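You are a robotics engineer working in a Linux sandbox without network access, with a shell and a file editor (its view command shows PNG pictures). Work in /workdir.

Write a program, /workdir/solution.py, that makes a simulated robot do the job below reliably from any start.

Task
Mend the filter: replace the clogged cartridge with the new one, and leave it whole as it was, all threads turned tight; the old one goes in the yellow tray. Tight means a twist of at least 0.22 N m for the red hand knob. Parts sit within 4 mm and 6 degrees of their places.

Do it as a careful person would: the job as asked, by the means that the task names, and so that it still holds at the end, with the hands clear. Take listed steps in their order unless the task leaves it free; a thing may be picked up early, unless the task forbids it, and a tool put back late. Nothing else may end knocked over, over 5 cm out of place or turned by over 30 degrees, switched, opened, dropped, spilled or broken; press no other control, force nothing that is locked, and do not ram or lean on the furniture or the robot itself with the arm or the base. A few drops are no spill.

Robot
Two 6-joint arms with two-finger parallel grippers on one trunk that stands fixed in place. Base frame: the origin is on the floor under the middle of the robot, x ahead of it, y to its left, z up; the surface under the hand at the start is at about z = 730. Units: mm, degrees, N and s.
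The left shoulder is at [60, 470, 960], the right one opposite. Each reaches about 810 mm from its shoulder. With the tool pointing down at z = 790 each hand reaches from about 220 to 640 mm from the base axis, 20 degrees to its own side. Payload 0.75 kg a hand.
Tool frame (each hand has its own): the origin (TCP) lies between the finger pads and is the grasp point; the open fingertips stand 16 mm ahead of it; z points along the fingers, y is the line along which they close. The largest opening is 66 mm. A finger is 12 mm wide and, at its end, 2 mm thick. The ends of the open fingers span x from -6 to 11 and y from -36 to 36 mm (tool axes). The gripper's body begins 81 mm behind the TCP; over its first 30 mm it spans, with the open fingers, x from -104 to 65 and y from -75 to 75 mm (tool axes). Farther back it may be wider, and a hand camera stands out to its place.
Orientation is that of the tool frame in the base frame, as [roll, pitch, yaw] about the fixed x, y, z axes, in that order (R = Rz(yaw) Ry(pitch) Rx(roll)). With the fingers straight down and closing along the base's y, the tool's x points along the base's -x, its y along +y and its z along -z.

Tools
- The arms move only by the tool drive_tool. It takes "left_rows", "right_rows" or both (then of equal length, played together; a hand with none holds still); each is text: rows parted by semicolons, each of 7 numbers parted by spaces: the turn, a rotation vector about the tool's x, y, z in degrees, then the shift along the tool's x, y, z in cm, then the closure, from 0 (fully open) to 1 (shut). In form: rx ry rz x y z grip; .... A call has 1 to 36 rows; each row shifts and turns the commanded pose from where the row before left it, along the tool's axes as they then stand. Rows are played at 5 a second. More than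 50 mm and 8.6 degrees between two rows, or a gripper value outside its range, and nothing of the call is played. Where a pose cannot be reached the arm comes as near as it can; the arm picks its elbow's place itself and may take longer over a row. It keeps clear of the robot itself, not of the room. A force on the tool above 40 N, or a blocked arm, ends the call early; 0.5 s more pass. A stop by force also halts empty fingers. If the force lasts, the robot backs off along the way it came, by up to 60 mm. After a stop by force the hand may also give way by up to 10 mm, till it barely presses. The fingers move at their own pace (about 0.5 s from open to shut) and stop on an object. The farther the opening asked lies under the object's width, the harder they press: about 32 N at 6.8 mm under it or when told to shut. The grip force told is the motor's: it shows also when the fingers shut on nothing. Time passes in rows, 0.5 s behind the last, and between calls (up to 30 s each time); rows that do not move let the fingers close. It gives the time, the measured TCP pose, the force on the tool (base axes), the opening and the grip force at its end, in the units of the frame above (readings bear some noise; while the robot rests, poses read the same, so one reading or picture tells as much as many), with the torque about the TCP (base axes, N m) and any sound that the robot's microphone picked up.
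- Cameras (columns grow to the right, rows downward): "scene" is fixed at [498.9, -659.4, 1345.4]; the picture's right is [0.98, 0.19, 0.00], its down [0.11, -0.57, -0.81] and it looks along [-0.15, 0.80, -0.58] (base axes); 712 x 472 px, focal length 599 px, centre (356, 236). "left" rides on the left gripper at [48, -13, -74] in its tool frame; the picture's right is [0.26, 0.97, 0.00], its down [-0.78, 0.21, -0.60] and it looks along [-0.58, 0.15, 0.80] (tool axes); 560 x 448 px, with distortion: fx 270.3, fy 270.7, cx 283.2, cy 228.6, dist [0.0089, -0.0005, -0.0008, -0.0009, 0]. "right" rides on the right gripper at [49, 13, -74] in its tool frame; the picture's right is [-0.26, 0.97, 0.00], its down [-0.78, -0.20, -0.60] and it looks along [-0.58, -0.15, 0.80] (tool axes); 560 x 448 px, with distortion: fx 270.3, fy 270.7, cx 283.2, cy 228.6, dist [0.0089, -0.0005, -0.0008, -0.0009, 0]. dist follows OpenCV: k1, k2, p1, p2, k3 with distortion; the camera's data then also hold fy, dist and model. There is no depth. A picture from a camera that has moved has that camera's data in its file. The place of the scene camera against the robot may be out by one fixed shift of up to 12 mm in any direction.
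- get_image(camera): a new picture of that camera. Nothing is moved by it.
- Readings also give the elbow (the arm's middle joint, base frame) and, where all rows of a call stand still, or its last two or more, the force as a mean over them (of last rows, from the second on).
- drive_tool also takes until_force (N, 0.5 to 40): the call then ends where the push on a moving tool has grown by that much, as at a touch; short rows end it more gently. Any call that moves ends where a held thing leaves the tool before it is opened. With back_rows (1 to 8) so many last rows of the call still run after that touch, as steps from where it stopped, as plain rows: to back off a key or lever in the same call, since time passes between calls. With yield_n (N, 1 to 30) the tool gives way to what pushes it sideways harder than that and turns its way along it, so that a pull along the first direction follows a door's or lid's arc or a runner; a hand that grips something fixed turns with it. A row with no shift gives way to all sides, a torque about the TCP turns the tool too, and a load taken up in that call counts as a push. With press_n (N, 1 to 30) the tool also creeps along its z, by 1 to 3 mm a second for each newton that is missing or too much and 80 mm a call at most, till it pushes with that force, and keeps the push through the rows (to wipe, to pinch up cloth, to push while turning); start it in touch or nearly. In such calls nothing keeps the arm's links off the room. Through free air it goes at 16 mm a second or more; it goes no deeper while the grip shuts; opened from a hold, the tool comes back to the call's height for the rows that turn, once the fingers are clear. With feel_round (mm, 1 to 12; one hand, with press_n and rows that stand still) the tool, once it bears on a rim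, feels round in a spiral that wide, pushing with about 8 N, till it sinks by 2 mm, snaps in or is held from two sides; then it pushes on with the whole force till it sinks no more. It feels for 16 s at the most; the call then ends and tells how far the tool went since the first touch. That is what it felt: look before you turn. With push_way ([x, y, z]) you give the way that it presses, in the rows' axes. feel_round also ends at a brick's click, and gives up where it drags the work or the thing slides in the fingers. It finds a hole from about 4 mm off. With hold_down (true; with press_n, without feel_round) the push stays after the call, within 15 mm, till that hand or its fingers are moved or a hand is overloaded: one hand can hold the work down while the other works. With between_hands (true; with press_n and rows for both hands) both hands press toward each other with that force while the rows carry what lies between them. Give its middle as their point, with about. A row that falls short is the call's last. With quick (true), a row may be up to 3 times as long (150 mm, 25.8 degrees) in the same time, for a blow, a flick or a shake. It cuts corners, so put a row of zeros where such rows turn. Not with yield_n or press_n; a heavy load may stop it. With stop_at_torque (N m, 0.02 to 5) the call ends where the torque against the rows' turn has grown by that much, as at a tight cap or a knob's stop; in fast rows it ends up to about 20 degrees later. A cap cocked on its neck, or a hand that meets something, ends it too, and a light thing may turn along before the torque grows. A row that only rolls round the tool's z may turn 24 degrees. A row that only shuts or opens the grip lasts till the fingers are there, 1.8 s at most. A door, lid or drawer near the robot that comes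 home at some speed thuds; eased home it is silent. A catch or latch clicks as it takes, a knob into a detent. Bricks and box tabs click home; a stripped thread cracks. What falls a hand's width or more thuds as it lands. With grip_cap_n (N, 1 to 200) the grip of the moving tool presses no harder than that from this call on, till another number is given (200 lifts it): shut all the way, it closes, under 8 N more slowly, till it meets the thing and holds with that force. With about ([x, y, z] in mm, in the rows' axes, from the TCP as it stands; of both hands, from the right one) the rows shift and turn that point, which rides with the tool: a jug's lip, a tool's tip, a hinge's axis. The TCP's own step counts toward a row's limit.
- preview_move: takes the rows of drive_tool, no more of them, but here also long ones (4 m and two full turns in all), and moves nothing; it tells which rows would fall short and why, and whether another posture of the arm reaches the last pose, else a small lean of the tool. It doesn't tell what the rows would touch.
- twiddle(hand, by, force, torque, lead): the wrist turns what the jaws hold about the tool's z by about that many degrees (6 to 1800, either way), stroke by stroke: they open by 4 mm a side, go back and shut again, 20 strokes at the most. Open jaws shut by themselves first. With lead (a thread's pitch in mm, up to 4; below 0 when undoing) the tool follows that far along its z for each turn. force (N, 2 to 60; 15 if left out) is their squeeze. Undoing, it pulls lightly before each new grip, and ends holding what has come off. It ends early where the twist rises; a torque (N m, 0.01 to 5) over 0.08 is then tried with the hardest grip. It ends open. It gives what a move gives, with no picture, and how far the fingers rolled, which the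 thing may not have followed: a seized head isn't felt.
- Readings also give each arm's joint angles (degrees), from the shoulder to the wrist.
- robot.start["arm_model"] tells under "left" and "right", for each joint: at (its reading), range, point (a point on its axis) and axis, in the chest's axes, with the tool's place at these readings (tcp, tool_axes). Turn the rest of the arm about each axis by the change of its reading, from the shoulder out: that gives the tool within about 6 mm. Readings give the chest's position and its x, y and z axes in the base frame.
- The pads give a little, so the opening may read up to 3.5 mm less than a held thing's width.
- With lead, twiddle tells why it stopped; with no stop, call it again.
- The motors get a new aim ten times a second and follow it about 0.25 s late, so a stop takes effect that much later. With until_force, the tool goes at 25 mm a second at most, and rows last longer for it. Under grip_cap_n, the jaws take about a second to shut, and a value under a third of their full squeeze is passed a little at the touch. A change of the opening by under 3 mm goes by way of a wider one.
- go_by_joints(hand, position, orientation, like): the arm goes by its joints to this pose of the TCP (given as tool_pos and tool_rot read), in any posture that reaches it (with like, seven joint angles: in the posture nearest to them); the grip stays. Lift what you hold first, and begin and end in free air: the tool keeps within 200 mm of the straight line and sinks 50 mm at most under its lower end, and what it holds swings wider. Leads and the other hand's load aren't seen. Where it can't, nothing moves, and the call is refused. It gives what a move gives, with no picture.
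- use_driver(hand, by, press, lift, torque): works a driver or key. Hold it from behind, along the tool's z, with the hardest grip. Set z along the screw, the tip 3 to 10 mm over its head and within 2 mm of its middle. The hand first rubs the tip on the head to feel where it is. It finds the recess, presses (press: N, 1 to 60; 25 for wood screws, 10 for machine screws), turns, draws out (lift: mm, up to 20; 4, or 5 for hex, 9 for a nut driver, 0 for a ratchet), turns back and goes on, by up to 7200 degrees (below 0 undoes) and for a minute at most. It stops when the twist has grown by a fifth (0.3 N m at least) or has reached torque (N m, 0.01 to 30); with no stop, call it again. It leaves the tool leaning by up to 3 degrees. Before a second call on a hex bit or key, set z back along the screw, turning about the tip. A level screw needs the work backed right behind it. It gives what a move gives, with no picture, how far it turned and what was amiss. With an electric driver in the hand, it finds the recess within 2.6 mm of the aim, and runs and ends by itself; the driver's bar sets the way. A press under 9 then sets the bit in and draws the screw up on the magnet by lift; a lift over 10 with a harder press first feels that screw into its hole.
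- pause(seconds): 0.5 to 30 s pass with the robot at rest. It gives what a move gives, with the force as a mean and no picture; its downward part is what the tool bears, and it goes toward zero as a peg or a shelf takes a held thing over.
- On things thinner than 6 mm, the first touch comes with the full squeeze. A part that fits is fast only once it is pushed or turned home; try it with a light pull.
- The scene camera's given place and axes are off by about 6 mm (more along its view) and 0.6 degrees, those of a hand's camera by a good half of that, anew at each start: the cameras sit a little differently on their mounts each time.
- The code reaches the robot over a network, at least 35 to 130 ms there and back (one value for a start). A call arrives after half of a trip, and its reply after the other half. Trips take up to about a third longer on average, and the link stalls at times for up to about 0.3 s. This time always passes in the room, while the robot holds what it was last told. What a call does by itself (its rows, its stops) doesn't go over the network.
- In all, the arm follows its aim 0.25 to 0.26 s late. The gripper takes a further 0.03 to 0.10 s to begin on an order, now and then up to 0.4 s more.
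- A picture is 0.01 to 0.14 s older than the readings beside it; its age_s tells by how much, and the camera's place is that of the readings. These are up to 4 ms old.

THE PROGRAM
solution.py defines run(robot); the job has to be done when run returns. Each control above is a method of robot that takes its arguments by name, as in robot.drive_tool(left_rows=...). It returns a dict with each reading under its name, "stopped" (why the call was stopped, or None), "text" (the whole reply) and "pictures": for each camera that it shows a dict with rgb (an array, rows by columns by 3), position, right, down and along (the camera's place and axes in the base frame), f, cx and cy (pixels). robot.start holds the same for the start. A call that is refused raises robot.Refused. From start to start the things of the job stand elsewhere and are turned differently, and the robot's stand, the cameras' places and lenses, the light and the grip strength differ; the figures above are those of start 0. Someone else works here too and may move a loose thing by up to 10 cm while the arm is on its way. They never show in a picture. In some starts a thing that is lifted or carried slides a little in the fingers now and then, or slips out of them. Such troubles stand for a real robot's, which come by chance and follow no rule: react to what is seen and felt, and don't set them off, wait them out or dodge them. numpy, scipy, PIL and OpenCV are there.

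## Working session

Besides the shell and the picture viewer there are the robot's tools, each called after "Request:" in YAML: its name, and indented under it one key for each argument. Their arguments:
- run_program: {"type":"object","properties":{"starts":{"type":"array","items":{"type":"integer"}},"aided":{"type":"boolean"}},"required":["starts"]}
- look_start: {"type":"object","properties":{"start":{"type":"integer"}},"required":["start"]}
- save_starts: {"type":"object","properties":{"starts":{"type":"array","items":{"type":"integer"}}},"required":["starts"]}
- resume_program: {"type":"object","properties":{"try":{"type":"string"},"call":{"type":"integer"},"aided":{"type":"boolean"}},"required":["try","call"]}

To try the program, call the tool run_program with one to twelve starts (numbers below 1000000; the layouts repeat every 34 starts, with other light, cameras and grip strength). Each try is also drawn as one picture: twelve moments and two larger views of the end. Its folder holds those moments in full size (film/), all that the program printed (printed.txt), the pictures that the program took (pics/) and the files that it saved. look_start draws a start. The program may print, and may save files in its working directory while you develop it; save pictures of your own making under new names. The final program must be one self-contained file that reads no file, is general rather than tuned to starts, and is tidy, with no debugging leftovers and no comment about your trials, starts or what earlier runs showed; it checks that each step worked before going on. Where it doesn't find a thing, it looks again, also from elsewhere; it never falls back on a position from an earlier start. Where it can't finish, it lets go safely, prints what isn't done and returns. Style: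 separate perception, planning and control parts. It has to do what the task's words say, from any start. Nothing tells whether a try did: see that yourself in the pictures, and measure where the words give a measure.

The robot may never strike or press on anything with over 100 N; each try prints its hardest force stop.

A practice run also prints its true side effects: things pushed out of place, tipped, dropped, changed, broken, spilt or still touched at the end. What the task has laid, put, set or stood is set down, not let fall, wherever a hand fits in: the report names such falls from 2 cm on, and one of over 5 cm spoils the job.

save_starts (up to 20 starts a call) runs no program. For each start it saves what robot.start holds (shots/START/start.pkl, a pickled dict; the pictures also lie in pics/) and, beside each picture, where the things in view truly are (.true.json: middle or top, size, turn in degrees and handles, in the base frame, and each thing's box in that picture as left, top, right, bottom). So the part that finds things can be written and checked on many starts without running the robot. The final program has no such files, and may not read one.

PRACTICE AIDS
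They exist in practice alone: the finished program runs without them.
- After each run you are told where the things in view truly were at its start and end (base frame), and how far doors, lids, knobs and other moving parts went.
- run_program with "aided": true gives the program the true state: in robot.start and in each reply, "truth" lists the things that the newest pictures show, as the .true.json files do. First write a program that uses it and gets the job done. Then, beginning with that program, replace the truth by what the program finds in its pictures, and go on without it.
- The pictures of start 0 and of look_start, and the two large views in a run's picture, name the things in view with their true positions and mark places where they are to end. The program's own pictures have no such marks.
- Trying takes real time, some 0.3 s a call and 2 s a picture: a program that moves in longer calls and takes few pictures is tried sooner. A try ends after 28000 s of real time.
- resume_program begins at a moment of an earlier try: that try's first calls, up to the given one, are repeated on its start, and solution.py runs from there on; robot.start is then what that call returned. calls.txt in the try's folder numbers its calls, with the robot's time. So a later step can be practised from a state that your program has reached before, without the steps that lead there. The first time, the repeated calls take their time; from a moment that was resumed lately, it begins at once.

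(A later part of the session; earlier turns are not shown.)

Request:
run_program:
  starts: [8,9,12,16,1,10,13,32,33,3,6,28]
  aided: true

```text
start 8: the program ran to its end; ended at 435 s after 213 calls; force stops 0; side effects: none; picture: runs/015_start8/film.png
truly, at the start (base frame, mm): new cartridge middle [647.0, -208.0, 756.0], turned 90.0 degrees; filter hood middle [470.0, 50.0, 834.0], turned -90.0 degrees; red hand knob middle [470.0, 50.0, 885.0], turned -90.0 degrees; clogged cartridge middle [470.0, 50.0, 804.0], turned -90.0 degrees; yellow tray top [470.0, 295.0, 746.0], turned -90.0 degrees; yellow tray middle [470.0, 295.0, 757.0], turned -90.0 degrees; dust filter pot middle [470.0, 50.0, 813.0], turned -90.0 degrees; filter kit board middle [460.0, 50.0, 736.0], turned -90.0 degrees
truly, at the end (base frame, mm): new cartridge middle [471.0, 50.0, 804.0], turned 44.0 degrees; filter hood middle [471.0, 50.0, 834.0], turned -78.0 degrees; red hand knob middle [471.0, 50.0, 885.0], turned 155.0 degrees; clogged cartridge middle [473.0, 293.0, 788.0], turned -60.0 degrees; yellow tray top [470.0, 295.0, 746.0], turned -90.0 degrees; yellow tray middle [470.0, 295.0, 757.0], turned -90.0 degrees; pad carton middle [165.0, -580.0, 738.0], turned -86.0 degrees; blue mailer left inner wall middle [165.0, -686.0, 731.0], turned to 0.0 degrees (shut 90.0, open 0.0); blue mailer left wall top middle [165.0, -720.0, 731.0], turned to 0.0 degrees (shut 90.0, open 0.0)
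truly, parts that move: blue mailer left inner wall turns from 90 (shut) to 0 (open) degrees: 0 at the start, 0 to 0 on the way, 0 at the end; blue mailer left wall top turns from 90 (shut) to 0 (open) degrees: 0 at the start, 0 to 0 on the way, 0 at the end
checkpoint find the kit call 0 t 0.0
checkpoint stand up the new cartridge call 28 t 62.0
81 take off the knob: there is no free place for the knob
checkpoint trouble call 81 t 164.1
checkpoint take off the knob call 90 t 178.3
checkpoint take off the hood call 102 t 199.2
checkpoint put the old cartridge in the tray call 117 t 225.2
checkpoint fit the new cartridge call 133 t 259.0
checkpoint fit the hood call 152 t 288.6
checkpoint screw on the knob call 212 t 430.5
checkpoint clear the hands call 213 t 434.8
DONE

start 9: the program ran to its end; ended at 452 s after 235 calls; force stops 0; side effects: none; picture: runs/015_start9/film.png
truly, at the start (base frame, mm): new cartridge middle [330.0, -152.0, 784.0], turned -132.0 degrees; filter hood middle [420.0, 0.0, 834.0], turned -90.0 degrees; red hand knob middle [420.0, 0.0, 885.0], turned -90.0 degrees; clogged cartridge middle [420.0, 0.0, 804.0], turned -90.0 degrees; yellow tray top [420.0, 245.0, 746.0], turned -90.0 degrees; yellow tray middle [420.0, 245.0, 757.0], turned -90.0 degrees; dust filter pot middle [420.0, 0.0, 813.0], turned -90.0 degrees; filter kit board middle [410.0, 0.0, 736.0], turned -90.0 degrees
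truly, at the end (base frame, mm): new cartridge middle [420.0, 4.0, 804.0], turned -116.0 degrees; filter hood middle [420.0, 5.0, 834.0], turned -98.0 degrees; red hand knob middle [420.0, 4.0, 885.0], turned -142.0 degrees; clogged cartridge middle [420.0, 242.0, 788.0], turned -91.0 degrees; yellow tray top [420.0, 245.0, 746.0], turned -90.0 degrees; yellow tray middle [420.0, 245.0, 757.0], turned -90.0 degrees; gold trimming burr middle [335.0, 740.0, 773.0], turned -90.0 degrees; spindle leaflet middle [524.0, 730.0, 863.0], turned -90.0 degrees
checkpoint find the kit call 0 t 0.0
checkpoint stand up the new cartridge call 0 t 0.0
checkpoint take off the knob call 67 t 126.8
checkpoint take off the hood call 80 t 149.8
checkpoint put the old cartridge in the tray call 116 t 216.6
checkpoint fit the new cartridge call 133 t 246.8
checkpoint fit the hood call 162 t 290.4
checkpoint screw on the knob call 234 t 447.0
checkpoint clear the hands call 235 t 451.6
DONE

start 12: the program ran to its end; ended at 474 s after 260 calls; force stops 0; side effects: none; picture: runs/015_start12/film.png
truly, at the start (base frame, mm): new cartridge middle [386.0, -215.0, 784.0], turned 148.0 degrees; filter hood middle [420.0, 0.0, 834.0], turned -90.0 degrees; red hand knob middle [420.0, 0.0, 885.0], turned -90.0 degrees; clogged cartridge middle [420.0, 0.0, 804.0], turned -90.0 degrees; yellow tray top [420.0, 245.0, 746.0], turned -90.0 degrees; dust filter pot middle [420.0, 0.0, 813.0], turned -90.0 degrees; yellow tray middle [420.0, 245.0, 757.0], turned -90.0 degrees; filter kit board middle [410.0, 0.0, 736.0], turned -90.0 degrees
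truly, at the end (base frame, mm): new cartridge middle [418.0, 4.0, 804.0], turned -175.0 degrees; filter hood middle [418.0, 3.0, 834.0], turned -91.0 degrees; red hand knob middle [418.0, 4.0, 885.0], turned 177.0 degrees; clogged cartridge middle [421.0, 245.0, 788.0], turned -100.0 degrees; yellow tray top [420.0, 245.0, 746.0], turned -90.0 degrees; yellow tray middle [420.0, 245.0, 757.0], turned -90.0 degrees; gold trimming burr middle [335.0, 740.0, 773.0], turned -90.0 degrees; spindle leaflet middle [523.0, 730.0, 863.0], turned -90.0 degrees
checkpoint find the kit call 0 t 0.0
checkpoint stand up the new cartridge call 0 t 0.0
checkpoint take off the knob call 72 t 131.3
checkpoint take off the hood call 84 t 151.6
checkpoint put the old cartridge in the tray call 111 t 205.4
checkpoint fit the new cartridge call 128 t 235.2
checkpoint fit the hood call 157 t 278.4
183 screw on the knob: the fingers did not get round the knob
checkpoint trouble call 183 t 318.6
checkpoint screw on the knob call 259 t 468.8
checkpoint clear the hands call 260 t 473.6
DONE

start 16: the program ran to its end; ended at 406 s after 210 calls; force stops 0; side effects: none; picture: runs/015_start16/film.png
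truly, at the start (base frame, mm): new cartridge middle [519.0, -154.0, 784.0], turned 152.0 degrees; filter hood middle [470.0, 50.0, 834.0], turned -90.0 degrees; red hand knob middle [470.0, 50.0, 885.0], turned -90.0 degrees; clogged cartridge middle [470.0, 50.0, 804.0], turned -90.0 degrees; yellow tray top [470.0, 295.0, 746.0], turned -90.0 degrees; yellow tray middle [470.0, 295.0, 757.0], turned -90.0 degrees; dust filter pot middle [470.0, 50.0, 813.0], turned -90.0 degrees; filter kit board middle [460.0, 50.0, 736.0], turned -90.0 degrees
truly, at the end (base frame, mm): new cartridge middle [471.0, 49.0, 804.0], turned 18.0 degrees; filter hood middle [471.0, 49.0, 834.0], turned -81.0 degrees; red hand knob middle [470.0, 50.0, 885.0], turned 159.0 degrees; clogged cartridge middle [472.0, 293.0, 788.0], turned -59.0 degrees; yellow tray top [470.0, 295.0, 746.0], turned -90.0 degrees; yellow tray middle [470.0, 295.0, 757.0], turned -90.0 degrees; pad carton middle [165.0, -580.0, 738.0], turned -86.0 degrees; blue mailer left inner wall middle [165.0, -686.0, 731.0], turned to 0.0 degrees (shut 90.0, open 0.0); blue mailer left wall top middle [165.0, -720.0, 731.0], turned to 0.0 degrees (shut 90.0, open 0.0)
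truly, parts that move: blue mailer left inner wall turns from 90 (shut) to 0 (open) degrees: 0 at the start, 0 to 0 on the way, 0 at the end; blue mailer left wall top turns from 90 (shut) to 0 (open) degrees: 0 at the start, 0 to 0 on the way, 0 at the end
checkpoint find the kit call 0 t 0.0
checkpoint stand up the new cartridge call 0 t 0.0
checkpoint take off the knob call 58 t 108.0
checkpoint take off the hood call 71 t 129.2
checkpoint put the old cartridge in the tray call 84 t 151.2
checkpoint fit the new cartridge call 127 t 233.9
checkpoint fit the hood call 145 t 262.1
checkpoint screw on the knob call 209 t 401.8
checkpoint clear the hands call 210 t 406.1
DONE

start 1: the program ran to its end; ended at 437 s after 229 calls; force stops 0; side effects: none; picture: runs/015_start1/film.png
truly, at the start (base frame, mm): new cartridge middle [643.0, -184.0, 756.0], turned 89.0 degrees; filter hood middle [470.0, -100.0, 834.0], turned -90.0 degrees; red hand knob middle [470.0, -100.0, 885.0], turned -90.0 degrees; clogged cartridge middle [470.0, -100.0, 804.0], turned -90.0 degrees; yellow tray top [470.0, 145.0, 746.0], turned -90.0 degrees; yellow tray middle [470.0, 145.0, 757.0], turned -90.0 degrees; dust filter pot middle [470.0, -100.0, 813.0], turned -90.0 degrees; filter kit board middle [460.0, -100.0, 736.0], turned -90.0 degrees
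truly, at the end (base frame, mm): new cartridge middle [472.0, -100.0, 804.0], turned 164.0 degrees; filter hood middle [471.0, -99.0, 834.0], turned -96.0 degrees; red hand knob middle [471.0, -100.0, 885.0], turned -81.0 degrees; clogged cartridge middle [472.0, 143.0, 788.0], turned -49.0 degrees; yellow tray top [470.0, 145.0, 746.0], turned -90.0 degrees; gold trimming burr middle [385.0, 640.0, 773.0], turned -90.0 degrees; spindle leaflet middle [574.0, 630.0, 863.0], turned -90.0 degrees; yellow tray middle [470.0, 145.0, 757.0], turned -90.0 degrees; pad carton middle [165.0, -730.0, 738.0], turned -86.0 degrees
checkpoint find the kit call 0 t 0.0
22 stand up the new cartridge: the new cartridge slipped out of the fingers
checkpoint trouble call 22 t 46.2
checkpoint stand up the new cartridge call 41 t 80.8
checkpoint take off the knob call 91 t 175.6
checkpoint take off the hood call 103 t 196.5
checkpoint put the old cartridge in the tray call 130 t 243.8
checkpoint fit the new cartridge call 148 t 274.3
checkpoint fit the hood call 166 t 302.9
checkpoint screw on the knob call 228 t 432.7
checkpoint clear the hands call 229 t 436.9
DONE

start 10: the program ran to its end; ended at 394 s after 199 calls; force stops 0; side effects: none; picture: runs/015_start10/film.png
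truly, at the start (base frame, mm): new cartridge middle [602.0, -150.0, 756.0], turned 96.0 degrees; filter hood middle [420.0, 100.0, 834.0], turned -90.0 degrees; red hand knob middle [420.0, 100.0, 885.0], turned -90.0 degrees; clogged cartridge middle [420.0, 100.0, 804.0], turned -90.0 degrees; yellow tray top [420.0, 345.0, 746.0], turned -90.0 degrees; yellow tray middle [420.0, 345.0, 757.0], turned -90.0 degrees; dust filter pot middle [420.0, 100.0, 813.0], turned -90.0 degrees; filter kit board middle [410.0, 100.0, 736.0], turned -90.0 degrees
truly, at the end (base frame, mm): new cartridge middle [420.0, 99.0, 804.0], turned 134.0 degrees; filter hood middle [420.0, 99.0, 834.0], turned -118.0 degrees; red hand knob middle [420.0, 100.0, 885.0], turned 9.0 degrees; clogged cartridge middle [421.0, 343.0, 788.0], turned -59.0 degrees; yellow tray top [420.0, 345.0, 746.0], turned -90.0 degrees; yellow tray middle [420.0, 345.0, 757.0], turned -90.0 degrees; pad carton middle [115.0, -530.0, 738.0], turned -86.0 degrees; blue mailer left inner wall middle [115.0, -636.0, 731.0], turned to 0.0 degrees (shut 90.0, open 0.0); blue mailer left lid wing middle [290.0, -725.0, 731.0], turned to 0.0 degrees (shut 90.0, open 0.0); blue mailer left back ear middle [202.0, -715.0, 731.0], turned to 0.0 degrees (shut 90.0, open 0.0); dust filter pot middle [420.0, 100.0, 813.0], turned -91.0 degrees
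truly, parts that move: blue mailer left lid wing turns from 90 (shut) to 0 (open) degrees: 0 at the start, 0 to 0 on the way, 0 at the end; blue mailer left inner wall turns from 90 (shut) to 0 (open) degrees: 0 at the start, 0 to 0 on the way, 0 at the end; blue mailer left back ear turns from 90 (shut) to 0 (open) degrees: 0 at the start, 0 to 0 on the way, 0 at the end
checkpoint find the kit call 0 t 0.0
checkpoint stand up the new cartridge call 29 t 64.0
checkpoint take off the knob call 85 t 169.5
checkpoint take off the hood call 97 t 191.6
checkpoint put the old cartridge in the tray call 109 t 211.5
checkpoint fit the new cartridge call 126 t 240.2
checkpoint fit the hood call 141 t 263.6
checkpoint screw on the knob call 198 t 389.6
checkpoint clear the hands call 199 t 393.5
DONE

start 13: the program ran to its end; ended at 374 s after 196 calls; force stops 0; side effects: none; picture: runs/015_start13/film.png
truly, at the start (base frame, mm): new cartridge middle [508.0, -60.0, 784.0], turned -156.0 degrees; filter hood middle [420.0, 100.0, 834.0], turned -90.0 degrees; red hand knob middle [420.0, 100.0, 885.0], turned -90.0 degrees; clogged cartridge middle [420.0, 100.0, 804.0], turned -90.0 degrees; yellow tray top [420.0, 345.0, 746.0], turned -90.0 degrees; yellow tray middle [420.0, 345.0, 757.0], turned -90.0 degrees; dust filter pot middle [420.0, 100.0, 813.0], turned -90.0 degrees; filter kit board middle [410.0, 100.0, 736.0], turned -90.0 degrees
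truly, at the end (base frame, mm): new cartridge middle [422.0, 99.0, 804.0], turned -111.0 degrees; filter hood middle [422.0, 99.0, 834.0], turned -127.0 degrees; red hand knob middle [421.0, 99.0, 885.0], turned 13.0 degrees; clogged cartridge middle [422.0, 343.0, 788.0], turned -59.0 degrees; yellow tray top [420.0, 345.0, 746.0], turned -90.0 degrees; yellow tray middle [420.0, 345.0, 757.0], turned -90.0 degrees; pad carton middle [115.0, -530.0, 738.0], turned -86.0 degrees; blue mailer left inner wall middle [115.0, -636.0, 731.0], turned to 0.0 degrees (shut 90.0, open 0.0); blue mailer left lid wing middle [290.0, -725.0, 731.0], turned to 0.0 degrees (shut 90.0, open 0.0); blue mailer left back ear middle [202.0, -715.0, 731.0], turned to 0.0 degrees (shut 90.0, open 0.0); blue mailer left wall top middle [115.0, -670.0, 731.0], turned to 0.0 degrees (shut 90.0, open 0.0); dust filter pot middle [421.0, 99.0, 813.0], turned -90.0 degrees
truly, parts that move: blue mailer left inner wall turns from 90 (shut) to 0 (open) degrees: 0 at the start, 0 to 0 on the way, 0 at the end; blue mailer left lid wing turns from 90 (shut) to 0 (open) degrees: 0 at the start, 0 to 0 on the way, 0 at the end; blue mailer left back ear turns from 90 (shut) to 0 (open) degrees: 0 at the start, 0 to 0 on the way, 0 at the end; blue mailer left wall top turns from 90 (shut) to 0 (open) degrees: 0 at the start, 0 to 0 on the way, 0 at the end
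checkpoint find the kit call 0 t 0.0
checkpoint stand up the new cartridge call 0 t 0.0
checkpoint take off the knob call 54 t 102.9
checkpoint take off the hood call 67 t 124.8
checkpoint put the old cartridge in the tray call 80 t 146.8
checkpoint fit the new cartridge call 114 t 206.2
checkpoint fit the hood call 131 t 232.5
checkpoint screw on the knob call 195 t 370.5
checkpoint clear the hands call 196 t 374.4
DONE

start 32: the program ran to its end; ended at 354 s after 191 calls; force stops 0; side effects: none; picture: runs/015_start32/film.png
truly, at the start (base frame, mm): new cartridge middle [485.0, -122.0, 784.0], turned 149.0 degrees; filter hood middle [420.0, 150.0, 834.0], turned -90.0 degrees; red hand knob middle [420.0, 150.0, 885.0], turned -90.0 degrees; clogged cartridge middle [420.0, 150.0, 804.0], turned -90.0 degrees; yellow tray top [420.0, 395.0, 746.0], turned -90.0 degrees; dust filter pot middle [420.0, 150.0, 813.0], turned -90.0 degrees; yellow tray middle [420.0, 395.0, 757.0], turned -90.0 degrees; filter kit board middle [410.0, 150.0, 736.0], turned -90.0 degrees
truly, at the end (base frame, mm): new cartridge middle [420.0, 150.0, 804.0], turned 178.0 degrees; filter hood middle [420.0, 149.0, 834.0], turned -118.0 degrees; red hand knob middle [420.0, 150.0, 885.0], turned 20.0 degrees; clogged cartridge middle [422.0, 392.0, 788.0], turned -45.0 degrees; yellow tray top [420.0, 395.0, 746.0], turned -90.0 degrees; yellow tray middle [420.0, 395.0, 757.0], turned -90.0 degrees; pad carton middle [115.0, -480.0, 738.0], turned -86.0 degrees; blue mailer left inner wall middle [115.0, -586.0, 731.0], turned to 0.0 degrees (shut 90.0, open 0.0); blue mailer left lid wing middle [290.0, -675.0, 731.0], turned to 0.0 degrees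 (shut 90.0, open 0.0); blue mailer left back ear middle [202.0, -665.0, 731.0], turned to 0.0 degrees (shut 90.0, open 0.0); dust filter pot middle [420.0, 150.0, 813.0], turned -90.0 degrees; filter kit board middle [410.0, 150.0, 736.0], turned -90.0 degrees; blue mailer left outer wall middle [115.0, -655.0, 731.0], turned to -0.0 degrees (shut 90.0, open 0.0)
truly, parts that move: blue mailer left lid wing turns from 90 (shut) to 0 (open) degrees: 0 at the start, 0 to 0 on the way, 0 at the end; blue mailer left back ear turns from 90 (shut) to 0 (open) degrees: 0 at the start, 0 to 0 on the way, 0 at the end; blue mailer left inner wall turns from 90 (shut) to 0 (open) degrees: 0 at the start, 0 to 0 on the way, 0 at the end; blue mailer left outer wall turns from 90 (shut) to 0 (open) degrees: -0 at the start, -0 to -0 on the way, -0 at the end
checkpoint find the kit call 0 t 0.0
checkpoint stand up the new cartridge call 0 t 0.0
checkpoint take off the knob call 56 t 104.8
checkpoint take off the hood call 68 t 124.6
checkpoint put the old cartridge in the tray call 80 t 143.5
checkpoint fit the new cartridge call 115 t 203.9
checkpoint fit the hood call 134 t 231.1
checkpoint screw on the knob call 190 t 350.1
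checkpoint clear the hands call 191 t 353.8
DONE

start 33: the program ran to its end; ended at 367 s after 190 calls; force stops 0; side effects: none; picture: runs/015_start33/film.png
truly, at the start (base frame, mm): new cartridge middle [470.0, -54.0, 784.0], turned -153.0 degrees; filter hood middle [420.0, 150.0, 834.0], turned -90.0 degrees; red hand knob middle [420.0, 150.0, 885.0], turned -90.0 degrees; clogged cartridge middle [420.0, 150.0, 804.0], turned -90.0 degrees; yellow tray top [420.0, 395.0, 746.0], turned -90.0 degrees; yellow tray middle [420.0, 395.0, 757.0], turned -90.0 degrees; dust filter pot middle [420.0, 150.0, 813.0], turned -90.0 degrees; filter kit board middle [410.0, 150.0, 736.0], turned -90.0 degrees
truly, at the end (base frame, mm): new cartridge middle [420.0, 149.0, 804.0], turned -124.0 degrees; filter hood middle [420.0, 149.0, 834.0], turned -109.0 degrees; red hand knob middle [420.0, 150.0, 885.0], turned 16.0 degrees; clogged cartridge middle [421.0, 395.0, 788.0], turned -49.0 degrees; yellow tray top [420.0, 395.0, 746.0], turned -90.0 degrees; yellow tray middle [420.0, 395.0, 757.0], turned -90.0 degrees; pad carton middle [115.0, -480.0, 738.0], turned -86.0 degrees; blue mailer left inner wall middle [115.0, -586.0, 731.0], turned to 0.0 degrees (shut 90.0, open 0.0); blue mailer left lid wing middle [290.0, -675.0, 731.0], turned to 0.0 degrees (shut 90.0, open 0.0); blue mailer left back ear middle [202.0, -665.0, 731.0], turned to 0.0 degrees (shut 90.0, open 0.0); dust filter pot middle [420.0, 150.0, 813.0], turned -90.0 degrees; blue mailer left wall top middle [115.0, -620.0, 731.0], turned to 0.0 degrees (shut 90.0, open 0.0); filter kit board middle [410.0, 150.0, 736.0], turned -90.0 degrees; blue mailer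 left outer wall middle [115.0, -655.0, 731.0], turned to -0.0 degrees (shut 90.0, open 0.0)
truly, parts that move: blue mailer left back ear turns from 90 (shut) to 0 (open) degrees: 0 at the start, 0 to 0 on the way, 0 at the end; blue mailer left inner wall turns from 90 (shut) to 0 (open) degrees: 0 at the start, 0 to 0 on the way, 0 at the end; blue mailer left lid wing turns from 90 (shut) to 0 (open) degrees: 0 at the start, 0 to 0 on the way, 0 at the end; blue mailer left outer wall turns from 90 (shut) to 0 (open) degrees: -0 at the start, -0 to -0 on the way, -0 at the end; blue mailer left wall top turns from 90 (shut) to 0 (open) degrees: 0 at the start, 0 to 0 on the way, 0 at the end
checkpoint find the kit call 0 t 0.0
checkpoint stand up the new cartridge call 0 t 0.0
checkpoint take off the knob call 58 t 111.8
checkpoint take off the hood call 70 t 132.1
checkpoint put the old cartridge in the tray call 83 t 153.8
checkpoint fit the new cartridge call 117 t 214.4
checkpoint fit the hood call 133 t 239.3
checkpoint screw on the knob call 189 t 363.2
checkpoint clear the hands call 190 t 366.7
DONE

start 3: the program ran to its end; ended at 384 s after 200 calls; force stops 0; side effects: none; picture: runs/015_start3/film.png
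truly, at the start (base frame, mm): new cartridge middle [514.0, -247.0, 784.0], turned 102.0 degrees; filter hood middle [420.0, 50.0, 834.0], turned -90.0 degrees; red hand knob middle [420.0, 50.0, 885.0], turned -90.0 degrees; clogged cartridge middle [420.0, 50.0, 804.0], turned -90.0 degrees; yellow tray top [420.0, 295.0, 746.0], turned -90.0 degrees; dust filter pot middle [420.0, 50.0, 813.0], turned -90.0 degrees; filter kit board middle [410.0, 50.0, 736.0], turned -90.0 degrees; yellow tray middle [420.0, 295.0, 757.0], turned -90.0 degrees
truly, at the end (base frame, mm): new cartridge middle [421.0, 50.0, 804.0], turned -71.0 degrees; filter hood middle [422.0, 49.0, 834.0], turned -89.0 degrees; red hand knob middle [421.0, 49.0, 885.0], turned 45.0 degrees; clogged cartridge middle [422.0, 293.0, 788.0], turned -70.0 degrees; yellow tray top [420.0, 295.0, 746.0], turned -90.0 degrees; yellow tray middle [420.0, 295.0, 757.0], turned -90.0 degrees; pad carton middle [115.0, -580.0, 738.0], turned -86.0 degrees; blue mailer left inner wall middle [115.0, -686.0, 731.0], turned to 0.0 degrees (shut 90.0, open 0.0)
truly, parts that move: blue mailer left inner wall turns from 90 (shut) to 0 (open) degrees: 0 at the start, 0 to 0 on the way, 0 at the end
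checkpoint find the kit call 0 t 0.0
checkpoint stand up the new cartridge call 0 t 0.0
checkpoint take off the knob call 57 t 105.0
checkpoint take off the hood call 69 t 124.8
checkpoint put the old cartridge in the tray call 85 t 150.5
checkpoint fit the new cartridge call 118 t 220.0
checkpoint fit the hood call 135 t 245.7
checkpoint screw on the knob call 199 t 379.8
checkpoint clear the hands call 200 t 384.0
DONE

start 6: the program ran to its end; ended at 409 s after 209 calls; force stops 0; side effects: none; picture: runs/015_start6/film.png
truly, at the start (base frame, mm): new cartridge middle [378.0, -347.0, 784.0], turned -127.0 degrees; filter hood middle [420.0, -50.0, 834.0], turned -90.0 degrees; red hand knob middle [420.0, -50.0, 885.0], turned -90.0 degrees; clogged cartridge middle [420.0, -50.0, 804.0], turned -90.0 degrees; yellow tray top [420.0, 195.0, 746.0], turned -90.0 degrees; yellow tray middle [420.0, 195.0, 757.0], turned -90.0 degrees; dust filter pot middle [420.0, -50.0, 813.0], turned -90.0 degrees; filter kit board middle [410.0, -50.0, 736.0], turned -90.0 degrees
truly, at the end (base frame, mm): new cartridge middle [422.0, -52.0, 804.0], turned -60.0 degrees; filter hood middle [422.0, -51.0, 834.0], turned -94.0 degrees; red hand knob middle [422.0, -51.0, 885.0], turned -147.0 degrees; clogged cartridge middle [421.0, 192.0, 788.0], turned -111.0 degrees; yellow tray top [420.0, 195.0, 746.0], turned -90.0 degrees; yellow tray middle [420.0, 195.0, 757.0], turned -90.0 degrees; spindle leaflet middle [524.0, 680.0, 863.0], turned -90.0 degrees
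checkpoint find the kit call 0 t 0.0
checkpoint stand up the new cartridge call 0 t 0.0
checkpoint take off the knob call 60 t 119.2
66 take off the hood: the hood slipped out of the fingers
checkpoint trouble call 66 t 130.5
checkpoint take off the hood call 82 t 155.4
checkpoint put the old cartridge in the tray call 107 t 207.4
checkpoint fit the new cartridge call 123 t 237.4
checkpoint fit the hood call 144 t 271.7
checkpoint screw on the knob call 208 t 404.2
checkpoint clear the hands call 209 t 408.6
DONE

start 28: the program ran to its end; ended at 360 s after 185 calls; force stops 0; side effects: none; picture: runs/015_start28/film.png
truly, at the start (base frame, mm): new cartridge middle [498.0, -35.0, 784.0], turned 178.0 degrees; filter hood middle [420.0, 100.0, 834.0], turned -90.0 degrees; red hand knob middle [420.0, 100.0, 885.0], turned -90.0 degrees; clogged cartridge middle [420.0, 100.0, 804.0], turned -90.0 degrees; yellow tray top [420.0, 345.0, 746.0], turned -90.0 degrees; dust filter pot middle [420.0, 100.0, 813.0], turned -90.0 degrees; filter kit board middle [410.0, 100.0, 736.0], turned -90.0 degrees; yellow tray middle [420.0, 345.0, 757.0], turned -90.0 degrees
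truly, at the end (base frame, mm): new cartridge middle [420.0, 100.0, 804.0], turned -143.0 degrees; filter hood middle [421.0, 100.0, 834.0], turned -118.0 degrees; red hand knob middle [420.0, 100.0, 885.0], turned 12.0 degrees; clogged cartridge middle [420.0, 344.0, 788.0], turned -57.0 degrees; yellow tray top [420.0, 345.0, 746.0], turned -90.0 degrees; yellow tray middle [420.0, 345.0, 757.0], turned -90.0 degrees; pad carton middle [115.0, -530.0, 738.0], turned -86.0 degrees; blue mailer left inner wall middle [115.0, -636.0, 731.0], turned to 0.0 degrees (shut 90.0, open 0.0); blue mailer left lid wing middle [290.0, -725.0, 731.0], turned to 0.0 degrees (shut 90.0, open 0.0); blue mailer left wall top middle [115.0, -670.0, 731.0], turned to 0.0 degrees (shut 90.0, open 0.0); blue mailer left back ear middle [202.0, -715.0, 731.0], turned to 0.0 degrees (shut 90.0, open 0.0); dust filter pot middle [420.0, 100.0, 813.0], turned -90.0 degrees
truly, parts that move: blue mailer left inner wall turns from 90 (shut) to 0 (open) degrees: 0 at the start, 0 to 0 on the way, 0 at the end; blue mailer left lid wing turns from 90 (shut) to 0 (open) degrees: 0 at the start, 0 to 0 on the way, 0 at the end; blue mailer left back ear turns from 90 (shut) to 0 (open) degrees: 0 at the start, 0 to 0 on the way, 0 at the end; blue mailer left wall top turns from 90 (shut) to 0 (open) degrees: 0 at the start, 0 to 0 on the way, 0 at the end
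checkpoint find the kit call 0 t 0.0
checkpoint stand up the new cartridge call 0 t 0.0
checkpoint take off the knob call 54 t 105.2
checkpoint take off the hood call 66 t 126.3
checkpoint put the old cartridge in the tray call 78 t 147.1
checkpoint fit the new cartridge call 114 t 212.7
checkpoint fit the hood call 129 t 237.6
checkpoint screw on the knob call 184 t 355.6
checkpoint clear the hands call 185 t 359.6
DONE
```

View /workdir/runs/014_start8/film.png

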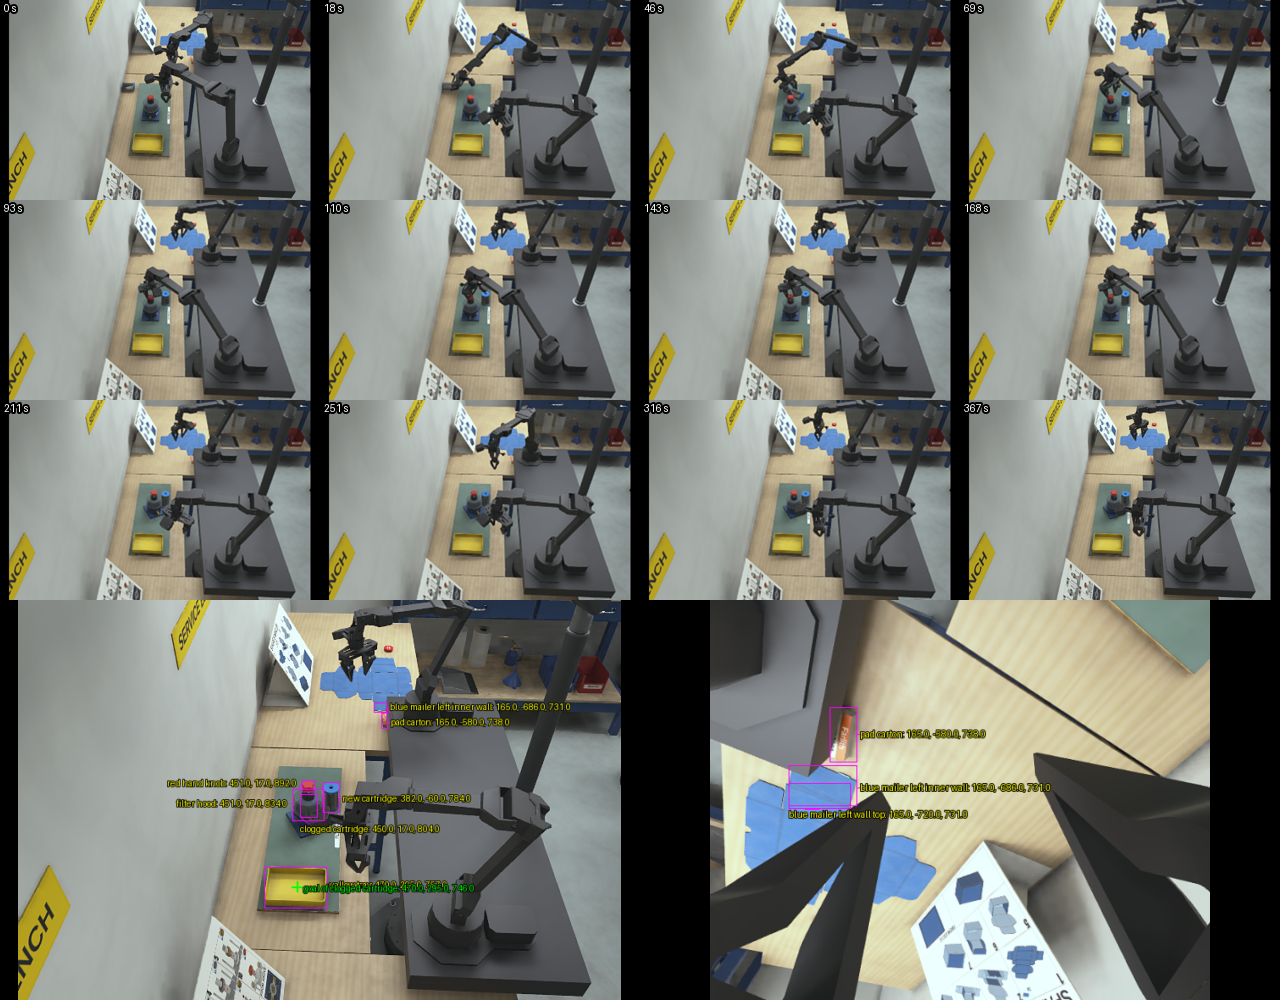

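```bash
cd /workdir && for s in 9 12 6 13; do echo -n "$s: "; grep " look " runs/015_start$s/trace.txt | sed -E 's/^([0-9]+) .* y[-0-9.]+ T\(([-0-9]+) ([-0-9]+) 813 y([-0-9]+).*/\1 \2,\3,\4/' | awk '$2!=p{printf "%s:%s ",$1,$2; p=$2}'; echo; done; awk '$1>=172 && $1<=186' runs/015_start12/trace.txt | grep -vE "== park|follow" | cut -c1-200
```

```text
9: 0:0,0,-90 192:-1,3,-93 234:0,4,-94 
12: 0:0,0,-90 49:0,1,-90 202:0,1,-91 238:0,2,-91 245:-2,4,-93 
6: 0:0,0,-90 174:1,-1,-91 185:2,-1,-91 191:2,-1,-92 
13: 0:0,0,-90 184:1,0,-90 195:1,-1,-90 
172 r t301.2 r4 p[  1.4  -0.3 907.3] q[ 53.6  53.6  33.3  -1.5  86.5 165.6] F[ 8.2 10.   1.4] Tz0.01 w36.4 held[  0.5  -0.2 886.1][-2.9 -3.6]  
173 r t302.7 r5 p[  0.9  -0.4 905.3] q[ 53.5  53.8  33.2  -1.3  86.6 165.6] F[-3.6 -4.4  0. ] Tz-0.00 w36.4 held[ -0.1  -0.4 884.2][-2.6 -3.5]  
173 == draw_off right
174 r t304.3 r5 p[  0.8   0.  909. ] q[ 53.6  53.6  33.1  -1.4  86.8 165.6] F[ 0.7  1.  -2.1] Tz-0.01 w36.4 held[ -0.1   0.1 887.8][-2.8 -3.6]  
175 r t305.3 r2 p[  0.6  -0.3 912.1] q[ 53.6  53.3  32.9  -1.5  87.1 165.2] F[-3.7 -4.7 -3.8] Tz-0.01 w36.4 held[ -0.2  -0.2 890.9][-2.9 -3.7]  
175 == thread_on right  0.7
176   look r 1 b92/92 pl28/28 dq[-0.6  0.  -0.   1.8  2.1 -0.3] err[-0.  -0.3 -0.   0.5 -3.9  0.8] pot[ 0.1 -0.2] y0.3 T(0 1 813 y-90 t0) hold[-2.4 -0.2 -0. ] lean0.2,-0.3 mid[ -0.9  -0.9 903.1] T(0 0
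176   stud [ -0.3  -0.1 742. ] play [ 0.1  1.1 -0. ]
177 r t307.3 r6 p[  0.5   0.4 903.9] q[ 53.6  54.5  32.2  -1.4  87.3 165.2] F[-6.6 -9.  -2. ] Tz0.00 w36.4 held[ -0.6   0.2 882.7][-2.2 -3.1]  
178 r t311.1 r16 p[ -0.3   3.  899.5] q[  53.9   55.2   31.8   -1.4   87.  -164.3] F[-3.3 -0.1 -4.9] Tz-0.11 w36.1 held[ -0.5   2.1 878.4][-2.5 -3.2]  
178 == comes_free right
179 r t312.9 r6 p[ -0.4   2.  900. ] q[  53.8   54.6   32.8   -1.3   86.5 -164.7] F[12.6 19.  -5.6] Tz-0.02 w36.1 held[ -0.6   1.1 878.9][-2.4 -3.2]  
180 r t313.7 r1 p[ -0.4   2.9 899.5] q[  53.8   54.1   33.9   -1.2   85.4 -164.7] F[11.2 15.6  1.6] Tz0.00 w36.1 held[ -0.6   2.1 878.3][-2.6 -3.7]  
180 == run_down right
180 == regrip right 150.0
181 r t314.8 r2 p[ -0.9   1.8 898.8] q[  53.8   54.    34.2   -1.3   85.5 -164.7] F[6.2 9.4 0.5] Tz0.03 w52.1 tilt[2.3 3.7]  
182 r t318.6 r16 p[  0.4   2.8 914.5] q[ 53.7  53.6  31.9  -1.3  87.3 158.4] F[-5.3 -7.1 -1.8] Tz0.01 w52.1 tilt[2.8 4.4]  
183   look r 1 b84/89 pl37/37 dq[-0.7  0.  -0.   1.8  2.1 -0.3] err[ 0.  -0.3  0.   0.6 -3.8  0.8] pot[-0.3  0. ] y-0.3 T(0 1 813 y-90 t0) 
183 !!! screw on the knob: the fingers did not get round the knob
183 == recover
183 == come_clear
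184 r t319.6 r1 p[ -0.3   3.  913.5] q[ 53.7  53.7  31.9  -1.1  87.3 158.5] F[-1.1 -1.4 -2.6] Tz-0.02 w52.1 tilt[2.6 4.4]  
185 r t320.8 r2 p[ -0.1   2.3 915.6] q[ 53.7  53.7  31.7  -1.2  87.7 158.4] F[3.2 5.4 0.3] Tz0.01 w66.0 tilt[2.7 4.3]  
186 r t322.9 r8 p[ -0.6  -4.7 952.3] q[ 53.3  54.6  22.7  -1.1  96.2 158.5] F[6.8 8.4 0.6] Tz-0.01 w66.0 tilt[2.3 4. ]  
```

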